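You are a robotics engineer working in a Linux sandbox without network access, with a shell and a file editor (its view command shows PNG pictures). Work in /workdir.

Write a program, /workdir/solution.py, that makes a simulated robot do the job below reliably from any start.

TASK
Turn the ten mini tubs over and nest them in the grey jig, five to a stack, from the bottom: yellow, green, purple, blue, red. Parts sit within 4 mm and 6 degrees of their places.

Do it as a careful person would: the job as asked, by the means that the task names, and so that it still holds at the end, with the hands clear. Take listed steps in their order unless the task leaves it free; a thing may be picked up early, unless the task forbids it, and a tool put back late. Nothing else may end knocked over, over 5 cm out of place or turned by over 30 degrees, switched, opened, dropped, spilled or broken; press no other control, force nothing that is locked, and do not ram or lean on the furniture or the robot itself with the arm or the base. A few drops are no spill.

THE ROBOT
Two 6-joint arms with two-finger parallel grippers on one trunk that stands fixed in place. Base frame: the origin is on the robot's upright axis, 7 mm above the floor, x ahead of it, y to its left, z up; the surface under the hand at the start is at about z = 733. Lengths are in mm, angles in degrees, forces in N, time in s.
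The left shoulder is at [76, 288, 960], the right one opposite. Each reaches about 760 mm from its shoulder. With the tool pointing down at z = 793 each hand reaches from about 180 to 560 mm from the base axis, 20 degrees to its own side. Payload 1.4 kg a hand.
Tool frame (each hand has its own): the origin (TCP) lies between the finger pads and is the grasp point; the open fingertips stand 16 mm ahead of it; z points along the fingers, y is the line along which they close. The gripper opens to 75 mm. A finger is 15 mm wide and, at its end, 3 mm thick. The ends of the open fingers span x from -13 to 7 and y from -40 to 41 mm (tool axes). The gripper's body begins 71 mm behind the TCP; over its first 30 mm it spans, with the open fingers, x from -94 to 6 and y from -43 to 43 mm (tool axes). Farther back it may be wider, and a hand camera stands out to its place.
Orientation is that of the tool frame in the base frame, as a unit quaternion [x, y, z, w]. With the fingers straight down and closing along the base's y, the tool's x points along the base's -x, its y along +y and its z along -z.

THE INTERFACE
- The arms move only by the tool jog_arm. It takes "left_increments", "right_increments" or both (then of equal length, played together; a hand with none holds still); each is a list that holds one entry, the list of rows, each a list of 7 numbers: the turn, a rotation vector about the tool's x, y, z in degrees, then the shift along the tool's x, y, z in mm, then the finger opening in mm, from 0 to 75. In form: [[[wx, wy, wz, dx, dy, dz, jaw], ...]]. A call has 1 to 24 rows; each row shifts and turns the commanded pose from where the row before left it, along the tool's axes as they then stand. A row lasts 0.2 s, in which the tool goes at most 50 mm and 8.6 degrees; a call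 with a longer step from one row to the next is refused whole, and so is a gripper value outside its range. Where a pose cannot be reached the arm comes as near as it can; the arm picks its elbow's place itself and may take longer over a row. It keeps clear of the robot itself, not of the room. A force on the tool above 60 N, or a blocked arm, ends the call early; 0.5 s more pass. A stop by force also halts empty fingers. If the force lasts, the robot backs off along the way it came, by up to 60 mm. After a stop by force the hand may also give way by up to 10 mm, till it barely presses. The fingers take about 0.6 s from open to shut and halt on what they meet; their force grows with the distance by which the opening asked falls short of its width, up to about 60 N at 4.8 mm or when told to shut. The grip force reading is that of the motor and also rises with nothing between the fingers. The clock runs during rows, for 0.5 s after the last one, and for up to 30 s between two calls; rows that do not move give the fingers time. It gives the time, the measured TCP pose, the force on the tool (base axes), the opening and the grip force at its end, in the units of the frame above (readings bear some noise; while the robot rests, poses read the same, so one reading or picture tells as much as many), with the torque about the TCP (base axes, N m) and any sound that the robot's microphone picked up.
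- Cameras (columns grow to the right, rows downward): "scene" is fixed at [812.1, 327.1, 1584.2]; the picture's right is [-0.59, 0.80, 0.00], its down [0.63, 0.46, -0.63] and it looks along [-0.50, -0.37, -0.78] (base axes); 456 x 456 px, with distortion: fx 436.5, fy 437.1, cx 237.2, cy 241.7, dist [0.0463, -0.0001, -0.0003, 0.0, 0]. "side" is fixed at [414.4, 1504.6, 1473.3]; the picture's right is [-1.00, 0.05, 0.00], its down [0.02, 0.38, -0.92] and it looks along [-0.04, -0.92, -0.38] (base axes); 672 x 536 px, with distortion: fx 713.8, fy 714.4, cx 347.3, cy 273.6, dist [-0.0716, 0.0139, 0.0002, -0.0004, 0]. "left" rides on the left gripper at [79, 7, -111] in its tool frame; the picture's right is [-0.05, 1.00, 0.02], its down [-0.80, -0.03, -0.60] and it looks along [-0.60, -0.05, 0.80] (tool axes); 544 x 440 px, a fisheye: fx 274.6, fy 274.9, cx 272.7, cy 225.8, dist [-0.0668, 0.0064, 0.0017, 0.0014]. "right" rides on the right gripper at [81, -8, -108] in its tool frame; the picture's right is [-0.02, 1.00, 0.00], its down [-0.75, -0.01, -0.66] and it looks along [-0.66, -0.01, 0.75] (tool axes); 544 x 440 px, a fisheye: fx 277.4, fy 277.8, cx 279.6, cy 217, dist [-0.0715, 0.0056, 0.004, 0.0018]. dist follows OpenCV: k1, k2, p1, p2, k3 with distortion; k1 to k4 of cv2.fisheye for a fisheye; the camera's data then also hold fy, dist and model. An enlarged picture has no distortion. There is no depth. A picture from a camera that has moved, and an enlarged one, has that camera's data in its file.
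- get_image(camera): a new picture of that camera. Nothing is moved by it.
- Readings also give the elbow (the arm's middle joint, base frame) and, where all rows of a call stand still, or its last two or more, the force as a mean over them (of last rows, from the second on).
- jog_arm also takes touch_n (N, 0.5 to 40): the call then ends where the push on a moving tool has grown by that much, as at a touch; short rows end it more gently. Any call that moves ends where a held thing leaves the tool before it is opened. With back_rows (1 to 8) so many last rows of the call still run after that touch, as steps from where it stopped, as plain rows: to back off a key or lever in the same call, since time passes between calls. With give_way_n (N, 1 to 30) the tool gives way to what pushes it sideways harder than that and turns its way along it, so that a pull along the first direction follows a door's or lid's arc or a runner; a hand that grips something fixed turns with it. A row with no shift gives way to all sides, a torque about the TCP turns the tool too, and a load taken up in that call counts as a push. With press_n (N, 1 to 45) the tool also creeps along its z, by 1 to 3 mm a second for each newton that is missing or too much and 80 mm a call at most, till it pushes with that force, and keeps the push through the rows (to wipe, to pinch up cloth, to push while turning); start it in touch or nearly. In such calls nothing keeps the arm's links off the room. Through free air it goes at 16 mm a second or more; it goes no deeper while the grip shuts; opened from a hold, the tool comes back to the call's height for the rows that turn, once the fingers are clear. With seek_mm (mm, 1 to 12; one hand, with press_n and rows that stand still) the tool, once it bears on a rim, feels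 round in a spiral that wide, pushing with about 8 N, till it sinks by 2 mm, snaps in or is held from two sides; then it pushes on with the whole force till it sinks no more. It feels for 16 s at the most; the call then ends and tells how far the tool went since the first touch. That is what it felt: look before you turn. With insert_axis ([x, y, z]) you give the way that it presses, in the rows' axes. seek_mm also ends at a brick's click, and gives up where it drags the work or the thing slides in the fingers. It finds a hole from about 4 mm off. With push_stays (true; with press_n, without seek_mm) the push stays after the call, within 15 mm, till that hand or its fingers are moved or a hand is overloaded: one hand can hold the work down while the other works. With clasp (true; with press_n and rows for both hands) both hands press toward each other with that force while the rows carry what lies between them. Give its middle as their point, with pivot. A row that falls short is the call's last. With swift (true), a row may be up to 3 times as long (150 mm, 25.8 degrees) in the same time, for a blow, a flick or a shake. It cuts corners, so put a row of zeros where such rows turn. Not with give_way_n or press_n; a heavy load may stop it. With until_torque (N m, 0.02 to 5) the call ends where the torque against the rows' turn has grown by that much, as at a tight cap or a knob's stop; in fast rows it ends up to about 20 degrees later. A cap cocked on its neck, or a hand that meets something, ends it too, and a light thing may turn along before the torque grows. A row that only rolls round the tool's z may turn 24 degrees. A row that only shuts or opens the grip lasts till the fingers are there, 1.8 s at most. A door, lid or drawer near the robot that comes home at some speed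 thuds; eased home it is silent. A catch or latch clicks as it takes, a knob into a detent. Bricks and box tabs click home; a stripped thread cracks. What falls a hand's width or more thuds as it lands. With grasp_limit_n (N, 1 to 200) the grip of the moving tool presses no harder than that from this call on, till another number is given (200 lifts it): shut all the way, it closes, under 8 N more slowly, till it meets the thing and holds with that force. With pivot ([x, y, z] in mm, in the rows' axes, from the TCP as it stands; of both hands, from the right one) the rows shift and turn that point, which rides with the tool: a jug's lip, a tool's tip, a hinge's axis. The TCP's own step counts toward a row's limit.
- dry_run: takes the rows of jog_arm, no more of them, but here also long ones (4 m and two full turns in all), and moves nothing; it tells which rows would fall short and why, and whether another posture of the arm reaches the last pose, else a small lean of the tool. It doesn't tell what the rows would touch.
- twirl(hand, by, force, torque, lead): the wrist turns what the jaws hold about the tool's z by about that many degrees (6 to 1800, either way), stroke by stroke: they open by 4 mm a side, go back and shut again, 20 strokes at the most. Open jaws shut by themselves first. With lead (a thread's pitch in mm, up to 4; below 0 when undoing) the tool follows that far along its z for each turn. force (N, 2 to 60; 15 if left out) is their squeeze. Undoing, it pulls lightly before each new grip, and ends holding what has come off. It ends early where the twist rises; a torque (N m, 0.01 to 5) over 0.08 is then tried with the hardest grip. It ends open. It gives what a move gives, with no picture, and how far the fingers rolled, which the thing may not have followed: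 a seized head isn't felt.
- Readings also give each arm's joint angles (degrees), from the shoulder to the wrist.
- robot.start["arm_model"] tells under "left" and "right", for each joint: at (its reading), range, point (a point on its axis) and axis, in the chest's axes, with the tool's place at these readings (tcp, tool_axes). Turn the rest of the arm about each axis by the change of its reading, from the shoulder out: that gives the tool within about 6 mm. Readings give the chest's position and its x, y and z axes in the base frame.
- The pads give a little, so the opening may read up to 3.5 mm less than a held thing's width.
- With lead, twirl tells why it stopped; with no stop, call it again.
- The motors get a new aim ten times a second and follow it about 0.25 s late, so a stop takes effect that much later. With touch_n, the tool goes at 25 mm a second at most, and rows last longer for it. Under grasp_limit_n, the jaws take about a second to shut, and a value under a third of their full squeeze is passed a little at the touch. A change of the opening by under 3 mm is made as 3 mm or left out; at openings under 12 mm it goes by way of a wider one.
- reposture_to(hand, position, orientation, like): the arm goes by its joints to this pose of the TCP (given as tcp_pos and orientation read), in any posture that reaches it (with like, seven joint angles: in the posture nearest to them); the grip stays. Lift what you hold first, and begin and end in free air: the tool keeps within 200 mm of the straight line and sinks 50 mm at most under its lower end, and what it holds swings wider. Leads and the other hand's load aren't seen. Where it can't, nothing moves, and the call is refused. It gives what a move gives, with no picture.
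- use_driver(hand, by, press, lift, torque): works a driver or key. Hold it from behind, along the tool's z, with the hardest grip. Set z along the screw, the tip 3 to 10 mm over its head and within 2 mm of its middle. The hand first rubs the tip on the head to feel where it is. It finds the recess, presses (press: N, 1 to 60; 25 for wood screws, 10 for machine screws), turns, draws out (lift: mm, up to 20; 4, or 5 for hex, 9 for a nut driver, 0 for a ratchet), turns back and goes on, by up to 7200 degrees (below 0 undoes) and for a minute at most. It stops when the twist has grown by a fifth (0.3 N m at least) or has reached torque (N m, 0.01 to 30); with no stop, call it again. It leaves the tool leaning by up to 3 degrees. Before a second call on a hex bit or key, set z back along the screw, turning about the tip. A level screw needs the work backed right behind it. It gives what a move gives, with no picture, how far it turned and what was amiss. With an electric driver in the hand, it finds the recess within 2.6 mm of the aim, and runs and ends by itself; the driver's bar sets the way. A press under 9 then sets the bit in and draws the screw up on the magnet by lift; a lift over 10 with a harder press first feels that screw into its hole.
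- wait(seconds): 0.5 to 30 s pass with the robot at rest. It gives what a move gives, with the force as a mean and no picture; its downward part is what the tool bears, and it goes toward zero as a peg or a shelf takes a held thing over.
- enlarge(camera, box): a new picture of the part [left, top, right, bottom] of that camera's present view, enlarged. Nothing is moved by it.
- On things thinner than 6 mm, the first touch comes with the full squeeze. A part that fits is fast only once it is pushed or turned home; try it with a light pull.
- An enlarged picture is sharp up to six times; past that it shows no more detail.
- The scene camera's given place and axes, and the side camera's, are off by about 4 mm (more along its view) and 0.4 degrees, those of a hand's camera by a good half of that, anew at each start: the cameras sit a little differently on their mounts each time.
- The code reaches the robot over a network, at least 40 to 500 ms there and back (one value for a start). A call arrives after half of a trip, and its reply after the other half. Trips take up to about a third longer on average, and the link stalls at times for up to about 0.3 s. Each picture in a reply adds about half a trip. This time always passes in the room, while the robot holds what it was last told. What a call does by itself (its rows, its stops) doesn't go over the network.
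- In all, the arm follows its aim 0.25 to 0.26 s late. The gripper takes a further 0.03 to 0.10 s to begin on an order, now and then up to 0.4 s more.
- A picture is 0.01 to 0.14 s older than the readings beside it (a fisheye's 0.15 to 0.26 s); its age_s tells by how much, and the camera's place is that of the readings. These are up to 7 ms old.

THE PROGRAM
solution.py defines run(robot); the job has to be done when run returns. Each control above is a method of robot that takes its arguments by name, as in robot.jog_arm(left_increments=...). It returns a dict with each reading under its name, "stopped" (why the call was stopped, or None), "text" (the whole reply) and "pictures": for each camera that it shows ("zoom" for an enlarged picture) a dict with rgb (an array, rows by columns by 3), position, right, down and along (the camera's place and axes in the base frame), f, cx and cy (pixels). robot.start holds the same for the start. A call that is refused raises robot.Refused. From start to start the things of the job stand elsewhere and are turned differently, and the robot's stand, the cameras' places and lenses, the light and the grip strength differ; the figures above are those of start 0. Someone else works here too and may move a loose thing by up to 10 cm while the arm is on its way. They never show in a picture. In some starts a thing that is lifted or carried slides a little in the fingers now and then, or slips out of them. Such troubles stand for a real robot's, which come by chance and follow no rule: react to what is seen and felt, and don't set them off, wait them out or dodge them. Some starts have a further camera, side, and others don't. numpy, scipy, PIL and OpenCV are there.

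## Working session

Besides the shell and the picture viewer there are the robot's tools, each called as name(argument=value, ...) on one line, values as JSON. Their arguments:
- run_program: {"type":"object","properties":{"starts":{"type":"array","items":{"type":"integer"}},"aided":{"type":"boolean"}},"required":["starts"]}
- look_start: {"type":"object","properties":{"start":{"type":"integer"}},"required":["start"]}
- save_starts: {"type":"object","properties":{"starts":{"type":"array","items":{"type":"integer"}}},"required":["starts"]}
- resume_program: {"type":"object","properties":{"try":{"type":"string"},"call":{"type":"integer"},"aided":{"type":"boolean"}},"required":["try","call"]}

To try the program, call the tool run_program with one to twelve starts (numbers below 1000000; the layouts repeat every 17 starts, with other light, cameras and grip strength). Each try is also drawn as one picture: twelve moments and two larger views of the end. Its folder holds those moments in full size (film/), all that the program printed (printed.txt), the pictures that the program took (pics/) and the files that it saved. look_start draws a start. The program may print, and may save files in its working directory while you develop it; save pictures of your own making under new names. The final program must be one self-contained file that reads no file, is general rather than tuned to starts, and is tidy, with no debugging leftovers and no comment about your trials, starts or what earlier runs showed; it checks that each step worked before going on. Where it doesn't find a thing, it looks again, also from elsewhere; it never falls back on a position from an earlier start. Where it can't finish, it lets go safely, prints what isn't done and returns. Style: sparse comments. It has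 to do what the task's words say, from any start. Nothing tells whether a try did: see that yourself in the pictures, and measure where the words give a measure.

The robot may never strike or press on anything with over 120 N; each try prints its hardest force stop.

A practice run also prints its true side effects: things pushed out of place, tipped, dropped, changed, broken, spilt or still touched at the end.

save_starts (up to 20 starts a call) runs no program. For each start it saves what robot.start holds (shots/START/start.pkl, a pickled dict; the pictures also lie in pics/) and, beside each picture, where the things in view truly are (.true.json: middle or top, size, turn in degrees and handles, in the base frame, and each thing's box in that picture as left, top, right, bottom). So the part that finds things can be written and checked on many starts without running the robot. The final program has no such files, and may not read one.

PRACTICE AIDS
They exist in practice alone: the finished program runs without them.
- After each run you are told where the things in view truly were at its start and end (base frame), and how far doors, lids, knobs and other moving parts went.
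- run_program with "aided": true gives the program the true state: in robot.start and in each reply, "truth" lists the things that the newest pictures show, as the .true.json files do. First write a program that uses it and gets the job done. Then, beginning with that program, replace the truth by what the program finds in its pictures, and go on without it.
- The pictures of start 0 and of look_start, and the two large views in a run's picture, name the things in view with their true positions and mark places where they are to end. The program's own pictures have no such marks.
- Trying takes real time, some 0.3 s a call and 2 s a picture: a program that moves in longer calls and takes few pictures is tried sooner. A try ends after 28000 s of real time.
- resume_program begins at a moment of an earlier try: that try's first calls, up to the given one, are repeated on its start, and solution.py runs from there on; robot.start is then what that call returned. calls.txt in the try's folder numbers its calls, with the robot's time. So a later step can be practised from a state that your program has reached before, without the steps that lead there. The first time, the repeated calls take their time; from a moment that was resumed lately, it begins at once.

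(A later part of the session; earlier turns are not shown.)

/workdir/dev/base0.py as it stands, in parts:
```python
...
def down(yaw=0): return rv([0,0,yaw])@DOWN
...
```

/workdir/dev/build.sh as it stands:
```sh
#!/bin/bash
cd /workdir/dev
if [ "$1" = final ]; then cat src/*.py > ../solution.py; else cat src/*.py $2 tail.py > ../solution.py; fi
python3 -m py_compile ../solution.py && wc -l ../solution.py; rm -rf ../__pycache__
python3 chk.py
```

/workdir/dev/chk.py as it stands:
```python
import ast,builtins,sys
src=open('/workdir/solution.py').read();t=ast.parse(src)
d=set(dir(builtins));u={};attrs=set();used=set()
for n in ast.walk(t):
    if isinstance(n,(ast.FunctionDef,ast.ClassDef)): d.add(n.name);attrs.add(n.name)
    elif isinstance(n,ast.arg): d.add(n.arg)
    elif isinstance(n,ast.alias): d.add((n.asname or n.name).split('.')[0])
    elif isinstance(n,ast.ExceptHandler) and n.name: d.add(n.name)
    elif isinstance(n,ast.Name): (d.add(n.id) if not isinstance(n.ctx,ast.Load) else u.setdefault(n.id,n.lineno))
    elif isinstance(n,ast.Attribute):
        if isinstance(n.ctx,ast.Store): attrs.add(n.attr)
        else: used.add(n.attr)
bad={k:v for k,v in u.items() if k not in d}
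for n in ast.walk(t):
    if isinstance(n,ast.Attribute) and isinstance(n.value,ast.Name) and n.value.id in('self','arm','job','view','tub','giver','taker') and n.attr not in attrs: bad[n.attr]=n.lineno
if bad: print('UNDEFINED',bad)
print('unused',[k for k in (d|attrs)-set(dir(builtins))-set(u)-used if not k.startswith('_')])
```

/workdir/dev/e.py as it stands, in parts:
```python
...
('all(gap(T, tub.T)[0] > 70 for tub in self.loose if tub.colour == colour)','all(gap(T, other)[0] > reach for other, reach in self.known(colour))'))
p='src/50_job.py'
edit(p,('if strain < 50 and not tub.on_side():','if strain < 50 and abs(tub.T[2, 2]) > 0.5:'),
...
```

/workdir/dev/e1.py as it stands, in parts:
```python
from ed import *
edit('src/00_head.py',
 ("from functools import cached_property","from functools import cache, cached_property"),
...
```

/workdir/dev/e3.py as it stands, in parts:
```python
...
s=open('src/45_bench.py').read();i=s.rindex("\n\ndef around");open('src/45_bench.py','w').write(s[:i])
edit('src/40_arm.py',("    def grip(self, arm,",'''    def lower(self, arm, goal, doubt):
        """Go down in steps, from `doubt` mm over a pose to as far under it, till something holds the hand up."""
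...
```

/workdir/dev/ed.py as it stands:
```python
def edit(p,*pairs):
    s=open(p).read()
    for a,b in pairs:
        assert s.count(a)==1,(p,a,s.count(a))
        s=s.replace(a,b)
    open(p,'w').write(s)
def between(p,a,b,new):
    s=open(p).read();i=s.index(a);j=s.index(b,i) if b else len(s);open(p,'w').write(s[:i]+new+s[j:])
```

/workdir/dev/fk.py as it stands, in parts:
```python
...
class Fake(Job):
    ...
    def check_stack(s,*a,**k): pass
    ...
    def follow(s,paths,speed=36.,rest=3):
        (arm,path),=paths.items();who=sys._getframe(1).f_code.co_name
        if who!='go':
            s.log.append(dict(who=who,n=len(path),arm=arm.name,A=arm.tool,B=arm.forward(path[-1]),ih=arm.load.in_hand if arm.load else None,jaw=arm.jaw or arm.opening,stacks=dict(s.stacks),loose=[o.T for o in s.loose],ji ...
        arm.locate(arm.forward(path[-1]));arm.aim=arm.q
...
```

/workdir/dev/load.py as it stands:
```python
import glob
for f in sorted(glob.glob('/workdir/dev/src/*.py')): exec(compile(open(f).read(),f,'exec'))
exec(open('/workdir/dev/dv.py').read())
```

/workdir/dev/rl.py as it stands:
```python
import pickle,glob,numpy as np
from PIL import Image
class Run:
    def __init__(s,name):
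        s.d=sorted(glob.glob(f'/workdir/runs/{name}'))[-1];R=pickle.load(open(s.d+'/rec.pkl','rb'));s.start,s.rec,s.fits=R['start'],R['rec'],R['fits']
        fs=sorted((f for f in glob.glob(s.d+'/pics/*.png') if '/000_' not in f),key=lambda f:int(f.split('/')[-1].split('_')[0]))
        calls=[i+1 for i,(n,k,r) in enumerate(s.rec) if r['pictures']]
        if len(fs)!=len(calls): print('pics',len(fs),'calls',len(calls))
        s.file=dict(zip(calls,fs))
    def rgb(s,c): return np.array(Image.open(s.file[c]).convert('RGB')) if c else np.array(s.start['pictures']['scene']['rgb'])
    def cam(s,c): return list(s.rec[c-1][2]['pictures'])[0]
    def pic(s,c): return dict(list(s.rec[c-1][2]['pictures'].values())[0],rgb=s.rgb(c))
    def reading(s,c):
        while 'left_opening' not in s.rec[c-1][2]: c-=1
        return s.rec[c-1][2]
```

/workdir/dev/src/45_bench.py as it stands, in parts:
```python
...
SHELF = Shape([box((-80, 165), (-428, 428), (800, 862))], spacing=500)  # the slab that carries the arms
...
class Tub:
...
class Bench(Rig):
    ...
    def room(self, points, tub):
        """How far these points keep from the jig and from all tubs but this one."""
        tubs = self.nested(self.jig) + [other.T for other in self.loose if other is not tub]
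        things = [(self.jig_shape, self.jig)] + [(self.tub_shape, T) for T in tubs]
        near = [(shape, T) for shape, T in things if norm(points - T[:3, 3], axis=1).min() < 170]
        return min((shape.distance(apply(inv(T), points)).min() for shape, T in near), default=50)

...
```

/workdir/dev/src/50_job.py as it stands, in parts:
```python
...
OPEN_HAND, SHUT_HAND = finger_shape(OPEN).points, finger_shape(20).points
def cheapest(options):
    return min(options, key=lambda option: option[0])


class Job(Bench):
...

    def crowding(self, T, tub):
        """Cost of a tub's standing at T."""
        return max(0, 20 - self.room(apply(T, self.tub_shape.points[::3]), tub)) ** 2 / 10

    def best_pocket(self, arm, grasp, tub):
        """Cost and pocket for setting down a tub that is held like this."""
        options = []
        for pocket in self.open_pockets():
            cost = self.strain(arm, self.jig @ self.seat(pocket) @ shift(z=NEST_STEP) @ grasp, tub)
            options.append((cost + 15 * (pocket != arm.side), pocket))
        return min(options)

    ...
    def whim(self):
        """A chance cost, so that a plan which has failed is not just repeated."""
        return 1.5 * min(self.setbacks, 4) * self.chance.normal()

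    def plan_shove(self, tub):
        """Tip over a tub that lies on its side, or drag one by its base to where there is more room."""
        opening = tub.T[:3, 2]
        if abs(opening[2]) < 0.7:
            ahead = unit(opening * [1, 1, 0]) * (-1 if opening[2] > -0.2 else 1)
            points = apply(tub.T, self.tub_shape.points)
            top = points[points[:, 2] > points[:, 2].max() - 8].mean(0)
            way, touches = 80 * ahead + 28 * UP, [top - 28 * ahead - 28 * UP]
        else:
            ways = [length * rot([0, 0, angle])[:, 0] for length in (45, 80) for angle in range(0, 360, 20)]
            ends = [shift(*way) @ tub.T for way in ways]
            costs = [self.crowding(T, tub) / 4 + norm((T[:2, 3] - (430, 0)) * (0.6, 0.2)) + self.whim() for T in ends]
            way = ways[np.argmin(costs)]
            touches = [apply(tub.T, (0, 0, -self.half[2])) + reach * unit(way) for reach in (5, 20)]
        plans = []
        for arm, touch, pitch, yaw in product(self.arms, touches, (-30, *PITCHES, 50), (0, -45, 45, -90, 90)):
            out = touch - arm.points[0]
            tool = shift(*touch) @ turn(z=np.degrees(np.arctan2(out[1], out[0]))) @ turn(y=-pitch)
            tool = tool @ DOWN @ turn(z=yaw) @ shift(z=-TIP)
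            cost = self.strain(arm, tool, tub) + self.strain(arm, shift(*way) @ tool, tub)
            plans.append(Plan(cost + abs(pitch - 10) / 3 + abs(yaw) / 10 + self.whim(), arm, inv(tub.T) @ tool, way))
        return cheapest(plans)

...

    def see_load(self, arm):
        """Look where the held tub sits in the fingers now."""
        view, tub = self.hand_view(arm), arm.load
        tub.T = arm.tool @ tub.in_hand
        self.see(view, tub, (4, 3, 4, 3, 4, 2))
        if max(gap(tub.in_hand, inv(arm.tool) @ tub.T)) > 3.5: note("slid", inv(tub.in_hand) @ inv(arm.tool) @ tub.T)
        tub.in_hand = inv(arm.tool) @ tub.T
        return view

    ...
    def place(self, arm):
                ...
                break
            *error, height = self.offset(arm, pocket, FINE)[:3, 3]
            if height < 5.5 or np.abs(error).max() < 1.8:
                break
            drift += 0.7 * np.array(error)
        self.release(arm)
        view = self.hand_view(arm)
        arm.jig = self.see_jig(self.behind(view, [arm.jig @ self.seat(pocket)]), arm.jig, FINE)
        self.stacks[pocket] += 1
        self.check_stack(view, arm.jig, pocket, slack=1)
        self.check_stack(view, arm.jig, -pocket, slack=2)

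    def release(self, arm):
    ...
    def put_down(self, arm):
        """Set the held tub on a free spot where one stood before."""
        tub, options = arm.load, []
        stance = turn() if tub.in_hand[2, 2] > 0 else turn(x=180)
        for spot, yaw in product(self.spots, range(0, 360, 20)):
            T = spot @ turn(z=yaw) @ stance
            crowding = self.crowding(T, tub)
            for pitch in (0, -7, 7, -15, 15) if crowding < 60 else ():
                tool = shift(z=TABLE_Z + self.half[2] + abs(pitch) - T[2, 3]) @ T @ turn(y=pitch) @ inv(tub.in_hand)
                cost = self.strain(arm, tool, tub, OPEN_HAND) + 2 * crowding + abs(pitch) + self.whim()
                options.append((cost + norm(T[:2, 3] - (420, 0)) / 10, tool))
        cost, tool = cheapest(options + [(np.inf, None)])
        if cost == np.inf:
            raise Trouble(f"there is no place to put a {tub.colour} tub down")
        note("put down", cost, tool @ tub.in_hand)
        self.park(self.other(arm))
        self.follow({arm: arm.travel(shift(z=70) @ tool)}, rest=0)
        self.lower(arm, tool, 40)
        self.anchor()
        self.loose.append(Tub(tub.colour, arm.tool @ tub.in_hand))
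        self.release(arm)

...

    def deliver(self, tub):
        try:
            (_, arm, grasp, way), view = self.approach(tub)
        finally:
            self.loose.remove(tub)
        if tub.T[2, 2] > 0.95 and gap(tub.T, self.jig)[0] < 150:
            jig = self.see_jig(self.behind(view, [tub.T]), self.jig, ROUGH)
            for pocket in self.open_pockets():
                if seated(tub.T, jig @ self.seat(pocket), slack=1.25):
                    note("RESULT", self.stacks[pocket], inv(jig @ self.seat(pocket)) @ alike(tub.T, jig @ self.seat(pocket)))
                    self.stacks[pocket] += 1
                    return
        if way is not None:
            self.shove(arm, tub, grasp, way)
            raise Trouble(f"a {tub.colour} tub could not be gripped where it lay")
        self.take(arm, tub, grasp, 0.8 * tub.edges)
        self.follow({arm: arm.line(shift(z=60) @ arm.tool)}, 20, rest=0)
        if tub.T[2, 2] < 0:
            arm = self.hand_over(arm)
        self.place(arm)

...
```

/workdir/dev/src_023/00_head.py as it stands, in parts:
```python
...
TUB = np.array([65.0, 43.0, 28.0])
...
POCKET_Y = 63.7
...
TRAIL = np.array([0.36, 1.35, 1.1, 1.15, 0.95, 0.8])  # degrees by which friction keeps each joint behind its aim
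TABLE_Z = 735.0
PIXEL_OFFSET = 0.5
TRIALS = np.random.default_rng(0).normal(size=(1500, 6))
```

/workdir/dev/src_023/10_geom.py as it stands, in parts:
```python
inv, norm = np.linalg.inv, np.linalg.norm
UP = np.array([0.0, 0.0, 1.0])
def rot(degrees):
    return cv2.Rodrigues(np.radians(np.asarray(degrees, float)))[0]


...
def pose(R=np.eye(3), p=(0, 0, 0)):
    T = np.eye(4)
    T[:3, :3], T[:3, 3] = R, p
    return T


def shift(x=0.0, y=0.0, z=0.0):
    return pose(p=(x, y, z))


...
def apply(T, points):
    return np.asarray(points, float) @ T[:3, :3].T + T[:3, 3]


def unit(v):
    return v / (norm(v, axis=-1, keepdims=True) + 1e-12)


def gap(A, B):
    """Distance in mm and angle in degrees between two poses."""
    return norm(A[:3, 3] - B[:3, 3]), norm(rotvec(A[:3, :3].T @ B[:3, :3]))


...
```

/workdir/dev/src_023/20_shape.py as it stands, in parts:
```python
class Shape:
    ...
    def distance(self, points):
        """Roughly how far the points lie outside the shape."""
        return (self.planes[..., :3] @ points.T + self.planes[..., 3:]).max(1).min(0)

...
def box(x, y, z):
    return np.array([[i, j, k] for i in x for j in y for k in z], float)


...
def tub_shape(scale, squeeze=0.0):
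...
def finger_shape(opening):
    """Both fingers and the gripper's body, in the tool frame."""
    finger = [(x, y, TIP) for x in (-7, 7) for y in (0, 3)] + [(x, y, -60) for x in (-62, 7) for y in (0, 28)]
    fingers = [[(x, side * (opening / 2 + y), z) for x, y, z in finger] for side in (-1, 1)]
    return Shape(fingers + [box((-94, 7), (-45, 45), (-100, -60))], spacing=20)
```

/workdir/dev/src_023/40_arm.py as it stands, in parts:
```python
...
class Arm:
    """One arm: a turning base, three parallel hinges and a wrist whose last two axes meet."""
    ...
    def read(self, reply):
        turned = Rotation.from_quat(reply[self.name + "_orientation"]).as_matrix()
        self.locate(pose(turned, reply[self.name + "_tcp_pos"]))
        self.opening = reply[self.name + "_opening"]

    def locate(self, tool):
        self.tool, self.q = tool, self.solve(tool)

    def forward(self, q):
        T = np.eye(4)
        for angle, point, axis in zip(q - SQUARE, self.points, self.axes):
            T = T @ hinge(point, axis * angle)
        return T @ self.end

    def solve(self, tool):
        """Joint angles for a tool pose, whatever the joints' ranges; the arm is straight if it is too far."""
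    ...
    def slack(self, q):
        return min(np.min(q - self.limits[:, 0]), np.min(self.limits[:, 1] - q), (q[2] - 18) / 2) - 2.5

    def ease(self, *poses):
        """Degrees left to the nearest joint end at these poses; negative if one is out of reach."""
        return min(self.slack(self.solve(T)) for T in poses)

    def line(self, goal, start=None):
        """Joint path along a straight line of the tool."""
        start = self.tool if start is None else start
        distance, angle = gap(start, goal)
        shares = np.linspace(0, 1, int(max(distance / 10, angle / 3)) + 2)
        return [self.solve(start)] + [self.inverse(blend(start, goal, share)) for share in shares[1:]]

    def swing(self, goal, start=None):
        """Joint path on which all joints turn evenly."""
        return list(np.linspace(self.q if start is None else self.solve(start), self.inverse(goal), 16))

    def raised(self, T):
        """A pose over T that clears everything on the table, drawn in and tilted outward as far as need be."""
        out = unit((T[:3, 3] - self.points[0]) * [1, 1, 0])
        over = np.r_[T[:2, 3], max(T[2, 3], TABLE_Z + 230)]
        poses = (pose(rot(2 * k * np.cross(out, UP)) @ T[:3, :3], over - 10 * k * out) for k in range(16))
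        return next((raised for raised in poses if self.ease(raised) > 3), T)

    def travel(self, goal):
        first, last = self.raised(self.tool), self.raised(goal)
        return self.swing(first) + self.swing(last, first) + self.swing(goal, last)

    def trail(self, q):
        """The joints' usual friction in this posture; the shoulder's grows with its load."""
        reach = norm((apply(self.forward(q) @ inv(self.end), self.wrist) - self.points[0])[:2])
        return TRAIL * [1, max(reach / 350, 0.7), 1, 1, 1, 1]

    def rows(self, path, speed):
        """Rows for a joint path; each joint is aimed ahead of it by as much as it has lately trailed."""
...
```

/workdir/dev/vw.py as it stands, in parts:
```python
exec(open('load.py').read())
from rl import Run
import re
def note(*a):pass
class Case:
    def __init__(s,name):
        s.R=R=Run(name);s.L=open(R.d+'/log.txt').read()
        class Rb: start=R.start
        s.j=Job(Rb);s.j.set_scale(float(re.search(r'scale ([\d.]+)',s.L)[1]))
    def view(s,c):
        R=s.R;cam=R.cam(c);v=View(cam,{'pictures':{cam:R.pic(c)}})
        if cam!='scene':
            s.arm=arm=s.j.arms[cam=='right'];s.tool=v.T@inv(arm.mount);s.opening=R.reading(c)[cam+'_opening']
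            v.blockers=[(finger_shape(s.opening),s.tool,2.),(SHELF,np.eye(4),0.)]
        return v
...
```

```bash
cd /workdir/dev && cat > fk2.py <<'EOF'
exec(open('vw.py').read())
D={}
for f in sys.argv[1:]: D.update(pickle.load(open(f,'rb')))
res={}
for name,(st,log) in D.items():
    arms={n:Arm(n,st) for n in('left','right')}
    for e in log:
        if e['who']=='survey': continue
        arm=arms[e['arm']];arm.locate(e['A']);arm.aim=arm.q;arm.jaw=e['jaw'];arm.load=None
        if e['ih'] is not None: arm.load=Tub('red',np.eye(4));arm.load.in_hand=e['ih']
        if e['who']=='hand_over' and e['ih'] is None: continue
        path=e.get('path') or (arm.travel(e['B']) if e['who']!='deliver' else arm.line(e['B']))
        sh=tub_shape(e['scale']);sc=e['scale']
        N=[e['jig']@shift(0,p*POCKET_Y*sc,(28+l*12)*sc) for p,c in e['stacks'].items() for l in range(c)]
        hand=np.r_[finger_shape(e['jaw']).points,arm.mount[:3,3]+box(*[(-16,16)]*3)]
        loc=np.r_[hand,apply(e['ih'],sh.points[::3])] if e['ih'] is not None else hand
        P=np.array([apply(arm.forward(q),loc) for q in path]);F=P.reshape(-1,3)
        def dist(Ts): return np.min([sh.distance(apply(inv(T),F)) for T in Ts]+[np.full(len(F),999)],0).reshape(P.shape[:2])
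        for kind,d in(('stack',dist(N)),('loose',dist(e['loose'])),('shelf',SHELF.distance(F).reshape(P.shape[:2]))):
            segs=np.array_split(np.arange(len(path)),3) if len(path)==48 else [np.arange(len(path))[:1],np.arange(len(path))[1:]]
            for k,sg in enumerate(segs):
                i,p=np.unravel_index(d[sg].argmin(),d[sg].shape)
                res.setdefault((e['who'],kind,k),[]).append((round(d[sg].min()),'t' if p>=len(hand) else 'c' if p>=len(hand)-8 else 'h',name[9:],sum(e['stacks'].values()),i))
        res.setdefault((e['who'],'slack',0),[]).append((round(min(arm.slack(q) for q in path)),'',name[9:],sum(e['stacks'].values()),0))
        res.setdefault((e['who'],'rows',0),[]).append((-len(arm.rows(path,36)),'',name[9:],sum(e['stacks'].values()),0))
for k,v in sorted(res.items()):
    v.sort()
    if v[0][0]<70: print(*k,' '.join(f'{d}{p}({n},{c},@{i})' for d,p,n,c,i in v[:6]),'| 10%',v[len(v)//10][0],'median',v[len(v)//2][0])
EOF
time python3 fk2.py fkA.pkl fkB.pkl
```

```text
approach loose 0 56c(105,1,@0) 60c(100,1,@0) 60c(111,1,@0) 62h(16,1,@0) 63h(101,1,@0) 65h(29,1,@0) | 10% 80 median 109
approach loose 2 59h(16,3,@15) 63h(100,1,@15) 63h(104,0,@15) 63h(104,7,@15) 63h(111,4,@15) 63h(21,8,@15) | 10% 64 median 67
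approach rows 0 -20(107,3,@0) -20(108,2,@0) -20(111,2,@0) -20(13,3,@0) -20(16,1,@0) -20(23,2,@0) | 10% -19 median -17
approach shelf 0 35c(21,4,@0) 45c(106,4,@0) 46c(106,1,@0) 46c(106,6,@0) 47c(106,7,@0) 50c(21,7,@0) | 10% 73 median 156
approach shelf 2 21h(106,8,@15) 22h(21,8,@15) 23h(106,2,@15) 25h(21,2,@15) 28h(102,2,@15) 30h(23,8,@15) | 10% 54 median 149
approach slack 0 3(107,1,@0) 3(24,1,@0) 4(10,0,@0) 4(101,1,@0) 4(101,4,@0) 4(101,6,@0) | 10% 5 median 8
approach stack 0 42h(10,1,@1) 42h(100,1,@0) 42h(101,1,@1) 42h(102,1,@0) 42h(103,1,@1) 42h(104,1,@0) | 10% 42 median 46
approach stack 2 25h(101,8,@15) 26h(16,8,@15) 29h(29,8,@15) 33h(100,8,@15) 33h(18,8,@14) 34h(103,8,@14) | 10% 50 median 119
deliver loose 0 1c(111,4,@0) 3c(100,1,@0) 7c(104,0,@0) 9c(29,1,@0) 9t(110,5,@0) 11c(106,2,@0) | 10% 18 median 44
deliver loose 1 3c(111,4,@0) 5c(100,1,@0) 9c(104,0,@0) 9t(110,5,@0) 10t(13,3,@0) 12c(29,1,@0) | 10% 17 median 38
deliver rows 0 -4(10,0,@0) -4(10,1,@0) -4(100,0,@0) -4(100,1,@0) -4(100,2,@0) -4(100,3,@0) | 10% -4 median -4
deliver shelf 0 2t(23,3,@0) 4t(108,3,@0) 5t(13,5,@0) 8t(23,5,@0) 11t(108,5,@0) 13h(21,8,@0) | 10% 23 median 150
deliver shelf 1 -16t(23,3,@6) -10t(108,3,@5) -6t(13,5,@6) -5t(23,5,@6) -1t(108,5,@5) 3t(13,8,@6) | 10% 19 median 150
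deliver slack 0 14(104,1,@0) 14(105,8,@0) 14(111,1,@0) 14(111,4,@0) 14(18,0,@0) 15(103,1,@0) | 10% 18 median 34
deliver stack 0 6h(16,8,@0) 7h(101,8,@0) 11h(13,8,@0) 11h(18,4,@0) 12h(103,4,@0) 13h(25,4,@0) | 10% 23 median 134
deliver stack 1 9t(101,8,@4) 10h(16,8,@0) 12t(18,4,@3) 13h(13,8,@0) 13t(104,2,@4) 13t(110,4,@3) | 10% 22 median 124
hand_over loose 0 27t(110,5,@0) 29t(13,3,@0) 31t(16,3,@0) 33t(100,6,@0) 33t(103,2,@0) 34t(101,3,@0) | 10% 38 median 54
hand_over loose 1 49t(107,3,@4) 53t(16,3,@5) 58t(23,3,@4) 59t(101,3,@5) 59t(108,3,@4) 60t(16,1,@4) | 10% 73 median 111
hand_over rows 0 -26(104,2,@0) -26(111,2,@0) -26(29,2,@0) -25(103,2,@0) -25(103,8,@0) -25(108,2,@0) | 10% -24 median -21
hand_over shelf 0 -20t(23,3,@3) -15t(108,3,@2) -11t(13,5,@2) -8t(23,5,@1) -5t(108,5,@1) 3t(13,8,@0) | 10% 24 median 150
hand_over shelf 1 19t(23,8,@2) 28t(13,8,@1) 28t(23,3,@1) 29t(106,6,@1) 29t(108,3,@1) 30t(108,8,@1) | 10% 50 median 150
hand_over slack 0 3(107,1,@0) 4(10,0,@0) 4(103,0,@0) 4(104,3,@0) 4(106,6,@0) 4(108,1,@0) | 10% 6 median 13
hand_over stack 0 6t(16,8,@4) 7t(101,8,@4) 13t(18,4,@0) 15t(110,4,@0) 16t(103,4,@0) 16t(104,2,@2) | 10% 29 median 120
hand_over stack 1 20t(24,9,@7) 21t(109,9,@7) 26t(108,8,@6) 26t(13,8,@7) 27t(16,8,@5) 29t(101,8,@5) | 10% 40 median 68
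look_out rows 0 -12(102,2,@0) -9(10,2,@0) -7(10,2,@0) -7(102,2,@0) | 10% -12 median -7
look_out slack 0 6(10,2,@0) 6(10,2,@0) 6(102,2,@0) 6(102,2,@0) | 10% 6 median 6
park rows 0 -20(104,2,@0) -20(104,4,@0) -20(104,6,@0) -20(104,9,@0) -20(106,6,@0) -20(109,2,@0) | 10% -18 median -17
park shelf 0 49c(106,10,@0) 49c(21,2,@0) 51c(102,2,@0) 51c(106,2,@0) 57c(10,2,@0) 65c(21,10,@0) | 10% 117 median 163
park slack 0 4(101,8,@0) 4(107,2,@0) 4(108,2,@0) 4(24,8,@0) 4(29,10,@0) 5(106,8,@0) | 10% 6 median 20
park stack 0 35h(10,2,@0) 35h(100,2,@0) 35h(101,2,@0) 35h(102,2,@0) 35h(103,2,@0) 35h(104,2,@0) | 10% 50 median 166
place loose 2 42t(16,1,@15) 42t(25,0,@15) 44t(101,1,@15) 45t(110,0,@15) 46t(18,0,@15) 47t(102,0,@15) | 10% 55 median 89
place rows 0 -20(10,0,@0) -20(101,0,@0) -20(102,0,@0) -20(102,1,@0) -20(104,0,@0) -20(106,0,@0) | 10% -20 median -18
place shelf 2 40c(106,0,@15) 44c(106,3,@15) 44c(21,3,@15) 48c(106,1,@15) 48c(106,5,@15) 48c(106,6,@15) | 10% 72 median 122
place slack 0 4(110,0,@0) 4(110,3,@0) 4(110,5,@0) 4(110,7,@0) 4(110,8,@0) 4(24,1,@0) | 10% 5 median 12
place stack 1 21t(108,9,@9) 22t(13,9,@10) 22t(23,9,@9) 30t(16,9,@9) 31t(107,9,@10) 34t(16,8,@11) | 10% 46 median 78
place stack 2 36h(106,1,@15) 37h(102,1,@15) 37h(110,1,@15) 37h(111,1,@15) 37h(21,1,@15) 37h(25,1,@15) | 10% 42 median 45
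real	0m28.237s
user	0m51.422s
sys	0m2.960s
```

```bash
cd /workdir/dev && python3 - <<'EOF'
from ed import *
between('src/40_arm.py','    def raised(self, T):','    def trail(self, q):','''    def cleared(self, T):
        """A tool pose, lifted till the hand and its load pass over everything on the table."""
        lowest = T[2, 3] - 45
        if self.load:
            lowest = min(lowest, apply(T @ self.load.in_hand, box(*zip(-TUB, TUB)))[:, 2].min())
        return shift(z=max(CARRY_Z - lowest, 0)) @ T

    def raised(self, T):
        """A cleared pose over T, drawn in and tilted outward as far as the joints need."""
        out = unit((T[:3, 3] - self.points[0]) * [1, 1, 0])
        poses = (pose(rot(2 * k * np.cross(out, UP)) @ T[:3, :3], T[:3, 3] - 10 * k * out) for k in range(16))
        return next((raised for raised in map(self.cleared, poses) if self.ease(raised) > 3), T)

    def travel(self, goal):
        """Joint path that goes up, across and down."""
        first, last = self.raised(self.tool), self.raised(goal)
        across = [self.solve(self.cleared(self.forward(q))) for q in self.swing(last, first)]
        return self.swing(first) + across + self.swing(goal, last)

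''')
edit('src/00_head.py',('TABLE_Z = 735.0\n','TABLE_Z = 735.0\nCARRY_Z = TABLE_Z + 185\n'))
edit('src/50_job.py',
('''        """Cost of a tub's standing at T."""
        return max(0, 20 - self.room(apply(T, self.tub_shape.points[::3]), tub)) ** 2 / 10
''','''        """Cost of a tub's being at T."""
        points = apply(T, self.tub_shape.points[::3])
        return max(0, 20 - self.room(points, tub), 20 - SHELF.distance(points).min()) ** 2 / 10
'''),
('''    def see_load(self, arm):''','''    def lift(self, arm, surveyed):
        """Lift the held tub, drawing it away from the slab and from its neighbours."""
        tub, options = arm.load, []
        poses = [T for T in (tub.T, surveyed) if gap(T, tub.T)[0] < 45]
        for x, y in product((-40, -20, 0, 20, 40), repeat=2):
            aside = shift(x, y, 15)
            crowding = np.mean([self.crowding(shift(z=z) @ aside @ T, tub) for T in poses for z in (0, 40, 80)])
            strain = min(self.strain(arm, aside @ arm.tool, tub, OPEN_HAND), 60)
            options.append((3 * crowding + strain + np.hypot(x, y) / 4, aside @ arm.tool))
        low = cheapest(options)[1]
        note("lift", (low - arm.tool)[:3, 3], options[12][0], cheapest(options)[0])
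        self.follow({arm: arm.line(low) + arm.line(shift(z=80) @ low, low)}, 20, rest=0)

    def see_load(self, arm):'''),
('''    def deliver(self, tub):
        try:''','''    def deliver(self, tub):
        surveyed = tub.T
        try:'''),
('''                    self.stacks[pocket] += 1
                    return
''','''                    self.stacks[pocket] += 1
                    self.check_stack(view, jig, -pocket, slack=2)
                    return
'''),
('''        self.follow({arm: arm.line(shift(z=60) @ arm.tool)}, 20, rest=0)
''','''        self.lift(arm, surveyed)
'''))
edit('fk.py',("dict(who=who,","dict(path=path if who=='lift' else None,who=who,"))
EOF
(python3 fk.py fkA.pkl $(ls /workdir/runs | grep ^023) &  python3 fk.py fkB.pkl $(ls /workdir/runs | grep ^020); wait); python3 fk2.py fkA.pkl fkB.pkl
```

```text
020_start10 ERR AttributeError("type object 'Rb' has no attribute 'get_image'")
023_start102 ERR AttributeError("type object 'Rb' has no attribute 'get_image'")
approach loose 0 56c(105,1,@0) 60c(100,1,@0) 60c(111,1,@0) 62h(16,1,@0) 63h(101,1,@0) 65h(29,1,@0) | 10% 80 median 109
approach loose 2 59h(16,3,@15) 63h(100,1,@15) 63h(104,0,@15) 63h(104,7,@15) 63h(111,4,@15) 63h(21,8,@15) | 10% 64 median 67
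approach rows 0 -20(107,3,@0) -20(108,2,@0) -20(111,1,@0) -20(111,2,@0) -20(13,3,@0) -20(16,1,@0) | 10% -19 median -16
approach shelf 0 35c(21,4,@0) 45c(106,4,@0) 46c(106,1,@0) 46c(106,6,@0) 47c(106,7,@0) 50c(21,7,@0) | 10% 73 median 156
approach shelf 2 21h(106,8,@15) 22h(21,8,@15) 23h(106,2,@15) 25h(21,2,@15) 28h(102,2,@15) 30h(23,8,@15) | 10% 54 median 149
approach slack 0 2(107,1,@0) 3(24,1,@0) 4(10,0,@0) 4(101,1,@0) 4(101,4,@0) 4(101,6,@0) | 10% 5 median 8
approach stack 0 42h(10,1,@1) 42h(100,1,@0) 42h(101,1,@1) 42h(102,1,@0) 42h(103,1,@1) 42h(104,1,@0) | 10% 42 median 46
approach stack 2 25h(101,8,@15) 26h(16,8,@15) 29h(29,8,@15) 33h(100,8,@15) 33h(18,8,@14) 34h(103,8,@14) | 10% 50 median 119
hand_over loose 0 37t(16,3,@0) 38t(106,2,@0) 39t(100,0,@0) 39t(101,3,@0) 39t(103,2,@0) 41t(13,5,@0) | 10% 47 median 71
hand_over rows 0 -25(104,2,@0) -25(111,2,@0) -25(13,3,@0) -25(29,2,@0) -24(103,2,@0) -24(103,8,@0) | 10% -23 median -20
hand_over shelf 0 15t(23,3,@0) 18t(101,9,@0) 18t(106,3,@0) 18t(21,3,@0) 18t(23,8,@8) 19t(101,6,@0) | 10% 40 median 150
hand_over shelf 1 55t(16,2,@0) 55t(16,6,@0) 56t(101,2,@0) 56t(101,6,@1) 56t(101,9,@1) 56t(107,3,@0) | 10% 59 median 152
hand_over slack 0 3(105,0,@0) 3(105,1,@0) 3(105,8,@0) 3(16,7,@0) 4(101,6,@0) 4(101,9,@0) | 10% 5 median 12
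hand_over stack 0 18t(13,8,@3) 20t(108,8,@1) 23t(100,8,@4) 23t(29,8,@2) 25t(103,8,@3) 25t(107,8,@4) | 10% 33 median 122
hand_over stack 1 64t(16,9,@10) 66t(101,9,@10) 67t(107,9,@8) 68t(108,9,@10) 68t(23,9,@10) 69t(13,9,@9) | 10% 80 median 106
lift loose 0 1c(111,4,@0) 3c(100,1,@0) 7c(104,0,@0) 9c(29,1,@0) 9t(110,5,@0) 11c(106,2,@0) | 10% 18 median 44
lift loose 1 5c(100,1,@0) 6c(111,4,@0) 11c(104,0,@0) 11c(29,1,@0) 12t(100,0,@2) 12t(106,2,@3) | 10% 17 median 38
lift rows 0 -6(106,2,@0) -6(108,3,@0) -6(108,5,@0) -6(108,8,@0) -6(111,4,@0) -6(13,3,@0) | 10% -5 median -5
lift shelf 0 2t(23,3,@0) 4t(108,3,@0) 5t(13,5,@0) 8t(23,5,@0) 11t(108,5,@0) 13h(21,8,@0) | 10% 23 median 150
lift shelf 1 2t(23,3,@0) 6t(108,3,@0) 9t(13,5,@0) 16t(23,5,@0) 18t(101,9,@11) 18t(106,3,@11) | 10% 23 median 150
lift slack 0 11(103,7,@0) 11(109,7,@0) 11(111,1,@0) 12(103,1,@0) 13(100,1,@0) 13(109,0,@0) | 10% 16 median 30
lift stack 0 6h(16,8,@0) 7h(101,8,@0) 11h(13,8,@0) 11h(18,4,@0) 12h(103,4,@0) 13h(25,4,@0) | 10% 23 median 134
lift stack 1 4h(13,8,@2) 11h(23,8,@3) 12t(25,4,@5) 13h(101,8,@0) 14h(108,8,@3) 14h(16,8,@0) | 10% 21 median 121
look_out rows 0 -12(102,2,@0) -9(10,2,@0) -7(10,2,@0) -7(102,2,@0) | 10% -12 median -7
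look_out slack 0 6(10,2,@0) 6(10,2,@0) 6(102,2,@0) 6(102,2,@0) | 10% 6 median 6
park rows 0 -20(104,2,@0) -20(104,4,@0) -20(104,6,@0) -20(104,9,@0) -20(106,6,@0) -20(109,2,@0) | 10% -18 median -17
park shelf 0 49c(106,10,@0) 49c(21,2,@0) 51c(102,2,@0) 51c(106,2,@0) 57c(10,2,@0) 65c(21,10,@0) | 10% 117 median 163
park slack 0 4(101,8,@0) 4(107,2,@0) 4(108,2,@0) 4(24,8,@0) 4(29,10,@0) 5(106,8,@0) | 10% 6 median 20
park stack 0 35h(10,2,@0) 35h(100,2,@0) 35h(101,2,@0) 35h(102,2,@0) 35h(103,2,@0) 35h(104,2,@0) | 10% 50 median 166
place loose 2 42t(16,1,@15) 42t(25,0,@15) 44t(101,1,@15) 45t(110,0,@15) 46t(18,0,@15) 47t(102,0,@15) | 10% 55 median 89
place rows 0 -20(10,0,@0) -20(10,1,@0) -20(100,1,@0) -20(101,0,@0) -20(101,1,@0) -20(102,0,@0) | 10% -20 median -18
place shelf 2 40c(106,0,@15) 44c(106,3,@15) 44c(21,3,@15) 48c(106,1,@15) 48c(106,5,@15) 48c(106,6,@15) | 10% 72 median 122
place slack 0 3(109,0,@0) 3(109,7,@0) 3(18,0,@0) 3(18,3,@0) 3(18,5,@0) 3(18,7,@0) | 10% 5 median 11
place stack 1 64t(16,9,@15) 66t(101,9,@15) 67t(108,9,@15) 67t(23,9,@15) 68t(107,9,@15) 68t(13,9,@15) | 10% 79 median 104
place stack 2 36h(106,1,@15) 37h(102,1,@15) 37h(110,1,@15) 37h(111,1,@15) 37h(21,1,@15) 37h(25,1,@15) | 10% 42 median 45
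```

```bash
cd /workdir/dev && python3 - <<'EOF'
from ed import *
between('src/50_job.py','    def crowding(self','    def best_pocket','''    def outline(self, T):
        return apply(T, self.tub_shape.points[::3])

    def crowding(self, points, tub):
        """Cost of bringing a tub or a hand to these points."""
        return max(0, 20 - self.room(points, tub), 20 - SHELF.distance(points).min()) ** 2 / 10

''')
between('src/50_job.py','    def lift(self','    def see_load','''    def lift(self, arm, surveyed):
        """Lift the held tub, drawing it away from the slab and from its neighbours."""
        tub, options = arm.load, []
        points = np.r_[self.outline(tub.T), apply(arm.tool, finger_shape(arm.opening).points)]
        if gap(surveyed, tub.T)[0] < 45:
            points += (surveyed - tub.T)[:3, 3]  # the arm's readings are further off than the survey
        for x, y in product((-40, -25, -12, 0, 12, 25, 40), repeat=2):
            aside = shift(x, y, 15) @ arm.tool
            crowding = sum(self.crowding(points + (x, y, z), tub) for z in (15, 40, 65, 90))
            options.append((crowding + min(self.strain(arm, aside, tub), 60) + np.hypot(x, y) / 5, aside))
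        aside = cheapest(options)[1]
        note("lift", (aside - arm.tool)[:3, 3], options[24][0], cheapest(options)[0])
        self.follow({arm: arm.line(aside) + arm.line(shift(z=85) @ aside, aside)}, 20, rest=0)

''')
edit('src/50_job.py',
('''            ends = [shift(*way) @ tub.T for way in ways]
            costs = [self.crowding(T, tub) / 4 + norm((T[:2, 3] - (430, 0)) * (0.6, 0.2)) + self.whim() for T in ends]
            way = ways[np.argmin(costs)]
''','''            way = min(ways, key=lambda way: self.awkwardness(shift(*way) @ tub.T, tub))
'''),
('''    def plan_shove(self''','''    def awkwardness(self, T, tub):
        return self.crowding(self.outline(T), tub) / 4 + norm((T[:2, 3] - (430, 0)) * (0.6, 0.2)) + self.whim()

    def plan_shove(self'''),
("crowding = self.crowding(T, tub)\n","crowding = self.crowding(self.outline(T), tub)\n"))
EOF
(python3 fk.py fkA.pkl $(ls /workdir/runs | grep ^023) &  python3 fk.py fkB.pkl $(ls /workdir/runs | grep ^020); wait); python3 fk2.py fkA.pkl fkB.pkl | grep -E "^(lift|hand_over)"
```

```text
020_start10 ERR AttributeError("type object 'Rb' has no attribute 'get_image'")
023_start102 ERR AttributeError("type object 'Rb' has no attribute 'get_image'")
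hand_over loose 0 39t(100,1,@0) 42t(13,5,@0) 44t(100,0,@0) 44t(18,2,@0) 44t(18,6,@0) 44t(24,2,@0) | 10% 50 median 72
hand_over rows 0 -25(104,2,@0) -25(111,2,@0) -25(29,2,@0) -24(103,2,@0) -24(103,8,@0) -24(108,2,@0) | 10% -23 median -20
hand_over shelf 0 13t(23,8,@6) 14t(106,6,@7) 15t(13,8,@0) 15t(23,3,@0) 18t(101,9,@0) 18t(106,3,@0) | 10% 33 median 149
hand_over shelf 1 55t(16,2,@0) 55t(16,6,@0) 56t(101,2,@0) 56t(101,6,@1) 56t(101,9,@1) 56t(107,3,@0) | 10% 59 median 152
hand_over slack 0 3(100,0,@0) 3(105,1,@0) 3(105,8,@0) 3(16,7,@0) 3(23,8,@0) 4(101,6,@0) | 10% 5 median 12
hand_over stack 0 17t(13,8,@2) 23t(16,8,@3) 24t(108,8,@3) 25t(103,8,@3) 26t(107,8,@4) 26t(13,4,@0) | 10% 35 median 123
hand_over stack 1 64t(16,9,@10) 66t(101,9,@10) 67t(107,9,@8) 68t(108,9,@10) 68t(23,9,@10) 69t(13,9,@9) | 10% 80 median 106
lift loose 0 1c(111,4,@0) 3c(100,1,@0) 7c(104,0,@0) 9c(29,1,@0) 9t(110,5,@0) 11c(106,2,@0) | 10% 18 median 44
lift loose 1 5c(111,4,@0) 10c(100,1,@0) 11c(104,0,@0) 12t(13,5,@3) 13c(29,1,@0) 13t(100,0,@3) | 10% 18 median 38
lift rows 0 -7(100,0,@0) -6(101,8,@0) -6(108,3,@0) -6(108,5,@0) -6(111,0,@0) -6(13,5,@0) | 10% -5 median -5
lift shelf 0 2t(23,3,@0) 4t(108,3,@0) 5t(13,5,@0) 8t(23,5,@0) 11t(108,5,@0) 13h(21,8,@0) | 10% 23 median 150
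lift shelf 1 2t(23,3,@0) 6t(108,3,@0) 9t(13,5,@0) 15t(13,8,@12) 16t(23,5,@0) 16t(23,8,@12) | 10% 21 median 149
lift slack 0 12(100,0,@0) 12(100,1,@0) 13(104,8,@0) 13(105,1,@0) 13(109,0,@0) 13(23,4,@0) | 10% 15 median 30
lift stack 0 6h(16,8,@0) 7h(101,8,@0) 11h(13,8,@0) 11h(18,4,@0) 12h(103,4,@0) 13h(25,4,@0) | 10% 23 median 134
lift stack 1 7h(13,8,@2) 13h(16,8,@0) 13h(23,8,@1) 14h(101,8,@0) 16h(108,8,@1) 17h(103,8,@0) | 10% 25 median 120
```

```bash
cd /workdir/dev && ./build.sh && rm -rf src_024 && cp -r src src_024
```

```text
1358 ../solution.py
unused []
```

run_program(starts=[101,108,115,118,119,125,112,113])

```text
start 101: the program ran to its end; ended at 693 s after 299 calls; force stops 0; side effects: none; picture: runs/024_start101/film.png
truly, at the start (base frame, mm): 
truly, at the end (base frame, mm): mini tub middle [416.0, -61.0, 777.0], turned -8.0 degrees; mini tub middle [435.0, 76.0, 777.0], turned -8.0 degrees; mini tub middle [435.0, 76.0, 790.0], turned 172.0 degrees; mini tub middle [416.0, -61.0, 790.0], turned -8.0 degrees; mini tub middle [416.0, -61.0, 804.0], turned -8.0 degrees; mini tub middle [435.0, 76.0, 804.0], turned -8.0 degrees; mini tub middle [435.0, 76.0, 817.0], turned -8.0 degrees; mini tub middle [416.0, -61.0, 817.0], turned -8.0 degrees; mini tub middle [416.0, -61.0, 830.0], turned -8.0 degrees; mini tub middle [435.0, 76.0, 830.0], turned -8.0 degrees

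start 108: the program ran to its end; ended at 701 s after 305 calls; force stops 0; side effects: none; picture: runs/024_start108/film.png
truly, at the start (base frame, mm): mini tub middle [437.0, 274.0, 762.0], turned 27.0 degrees; mini tub middle [571.0, -267.0, 762.0], turned 0.0 degrees; mini tub middle [284.0, -69.0, 762.0], turned -76.0 degrees; mini tub middle [224.0, 370.0, 762.0], turned 12.0 degrees; mini tub middle [236.0, 254.0, 762.0], turned 20.0 degrees; mini tub middle [520.0, -140.0, 762.0], turned 16.0 degrees; mini tub middle [329.0, -214.0, 762.0], turned 10.0 degrees; mini tub middle [452.0, 409.0, 762.0], turned 24.0 degrees; mini tub middle [245.0, 101.0, 762.0], turned -60.0 degrees; mini tub middle [359.0, -379.0, 762.0], turned 39.0 degrees; leaflet middle [716.0, 68.0, 864.0], turned -72.0 degrees
truly, at the end (base frame, mm): mini tub middle [434.0, -21.0, 768.0], turned 11.0 degrees; mini tub middle [409.0, 113.0, 768.0], turned 11.0 degrees; mini tub middle [409.0, 113.0, 781.0], turned -169.0 degrees; mini tub middle [434.0, -21.0, 781.0], turned 11.0 degrees; mini tub middle [434.0, -21.0, 794.0], turned 11.0 degrees; mini tub middle [409.0, 113.0, 794.0], turned 11.0 degrees; mini tub middle [409.0, 113.0, 807.0], turned 11.0 degrees; mini tub middle [434.0, -21.0, 807.0], turned 11.0 degrees; mini tub middle [434.0, -21.0, 821.0], turned 11.0 degrees; mini tub middle [409.0, 113.0, 821.0], turned 11.0 degrees

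start 115: the program ran to its end; ended at 726 s after 307 calls; force stops 0; side effects: none; picture: runs/024_start115/film.png
truly, at the start (base frame, mm): 
truly, at the end (base frame, mm): mini tub middle [435.0, 39.0, 778.0], turned 9.0 degrees; mini tub middle [413.0, 168.0, 778.0], turned 8.0 degrees; mini tub middle [413.0, 168.0, 790.0], turned -172.0 degrees; mini tub middle [435.0, 39.0, 790.0], turned 9.0 degrees; mini tub middle [435.0, 39.0, 802.0], turned 9.0 degrees; mini tub middle [413.0, 168.0, 802.0], turned 8.0 degrees; mini tub middle [413.0, 168.0, 815.0], turned 8.0 degrees; mini tub middle [435.0, 39.0, 815.0], turned 9.0 degrees; mini tub middle [435.0, 39.0, 827.0], turned 9.0 degrees; mini tub middle [413.0, 168.0, 827.0], turned 8.0 degrees

start 118: the program ran to its end; ended at 694 s after 312 calls; force stops 0; side effects: none; picture: runs/024_start118/film.png
truly, at the start (base frame, mm): 
truly, at the end (base frame, mm): mini tub middle [416.0, -62.0, 777.0], turned -9.0 degrees; mini tub middle [435.0, 76.0, 777.0], turned -8.0 degrees; mini tub middle [435.0, 76.0, 790.0], turned 172.0 degrees; mini tub middle [416.0, -62.0, 790.0], turned -9.0 degrees; mini tub middle [416.0, -62.0, 803.0], turned -9.0 degrees; mini tub middle [435.0, 76.0, 803.0], turned -8.0 degrees; mini tub middle [435.0, 76.0, 817.0], turned -8.0 degrees; mini tub middle [416.0, -62.0, 817.0], turned -9.0 degrees; mini tub middle [416.0, -62.0, 830.0], turned -9.0 degrees; mini tub middle [435.0, 76.0, 830.0], turned -8.0 degrees

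start 119: the program ran to its end; ended at 782 s after 332 calls; force stops 0; side effects: none; picture: runs/024_start119/film.png
truly, at the start (base frame, mm): 
truly, at the end (base frame, mm): mini tub middle [400.0, -143.0, 767.0], turned -7.0 degrees; mini tub middle [415.0, -18.0, 767.0], turned -7.0 degrees; mini tub middle [415.0, -18.0, 779.0], turned 173.0 degrees; mini tub middle [400.0, -143.0, 779.0], turned -7.0 degrees; mini tub middle [400.0, -143.0, 790.0], turned -7.0 degrees; mini tub middle [415.0, -18.0, 791.0], turned -7.0 degrees; mini tub middle [415.0, -18.0, 802.0], turned -7.0 degrees; mini tub middle [400.0, -143.0, 802.0], turned -7.0 degrees; mini tub middle [400.0, -143.0, 814.0], turned -7.0 degrees; mini tub middle [415.0, -18.0, 814.0], turned -7.0 degrees

start 125: the program ran to its end; ended at 856 s after 315 calls; force stops 0; side effects: none; picture: runs/024_start125/film.png
truly, at the start (base frame, mm): mini tub middle [437.0, 274.0, 762.0], turned 27.0 degrees; mini tub middle [571.0, -267.0, 762.0], turned 0.0 degrees; mini tub middle [284.0, -69.0, 762.0], turned -76.0 degrees; mini tub middle [224.0, 370.0, 762.0], turned 12.0 degrees; mini tub middle [236.0, 254.0, 762.0], turned 20.0 degrees; mini tub middle [520.0, -140.0, 762.0], turned 16.0 degrees; mini tub middle [329.0, -214.0, 762.0], turned 10.0 degrees; mini tub middle [452.0, 409.0, 762.0], turned 24.0 degrees; mini tub middle [245.0, 101.0, 762.0], turned -60.0 degrees; mini tub middle [359.0, -379.0, 762.0], turned 39.0 degrees
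truly, at the end (base frame, mm): mini tub middle [434.0, -22.0, 768.0], turned 11.0 degrees; mini tub middle [409.0, 112.0, 768.0], turned 11.0 degrees; mini tub middle [409.0, 112.0, 781.0], turned -169.0 degrees; mini tub middle [434.0, -22.0, 781.0], turned 11.0 degrees; mini tub middle [434.0, -22.0, 794.0], turned 11.0 degrees; mini tub middle [409.0, 112.0, 794.0], turned 11.0 degrees; mini tub middle [409.0, 112.0, 807.0], turned 11.0 degrees; mini tub middle [434.0, -22.0, 807.0], turned 11.0 degrees; mini tub middle [434.0, -22.0, 820.0], turned 11.0 degrees; mini tub middle [409.0, 112.0, 821.0], turned 11.0 degrees

start 112: the program ran to its end; ended at 751 s after 341 calls; force stops 0; side effects: none; picture: runs/024_start112/film.png
truly, at the start (base frame, mm): 
truly, at the end (base frame, mm): mini tub middle [382.0, -81.0, 775.0], turned -7.0 degrees; mini tub middle [399.0, 48.0, 775.0], turned -8.0 degrees; mini tub middle [399.0, 48.0, 788.0], turned 172.0 degrees; mini tub middle [382.0, -81.0, 788.0], turned -7.0 degrees; mini tub middle [382.0, -81.0, 800.0], turned -7.0 degrees; mini tub middle [399.0, 48.0, 800.0], turned -8.0 degrees; mini tub middle [399.0, 48.0, 813.0], turned -8.0 degrees; mini tub middle [382.0, -81.0, 813.0], turned -7.0 degrees; mini tub middle [382.0, -81.0, 825.0], turned -7.0 degrees; mini tub middle [399.0, 48.0, 825.0], turned -8.0 degrees

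start 113: the program ran to its end; ended at 763 s after 327 calls; force stops 0; side effects: none; picture: runs/024_start113/film.png
truly, at the start (base frame, mm): 
truly, at the end (base frame, mm): mini tub middle [477.0, -131.0, 771.0], turned -10.0 degrees; mini tub middle [499.0, -5.0, 771.0], turned -11.0 degrees; mini tub middle [499.0, -5.0, 783.0], turned 169.0 degrees; mini tub middle [477.0, -131.0, 783.0], turned -10.0 degrees; mini tub middle [477.0, -131.0, 795.0], turned -10.0 degrees; mini tub middle [499.0, -5.0, 795.0], turned -11.0 degrees; mini tub middle [499.0, -5.0, 808.0], turned -11.0 degrees; mini tub middle [477.0, -131.0, 808.0], turned -10.0 degrees; mini tub middle [477.0, -131.0, 820.0], turned 170.0 degrees; mini tub middle [499.0, -5.0, 820.0], turned -11.0 degrees
```

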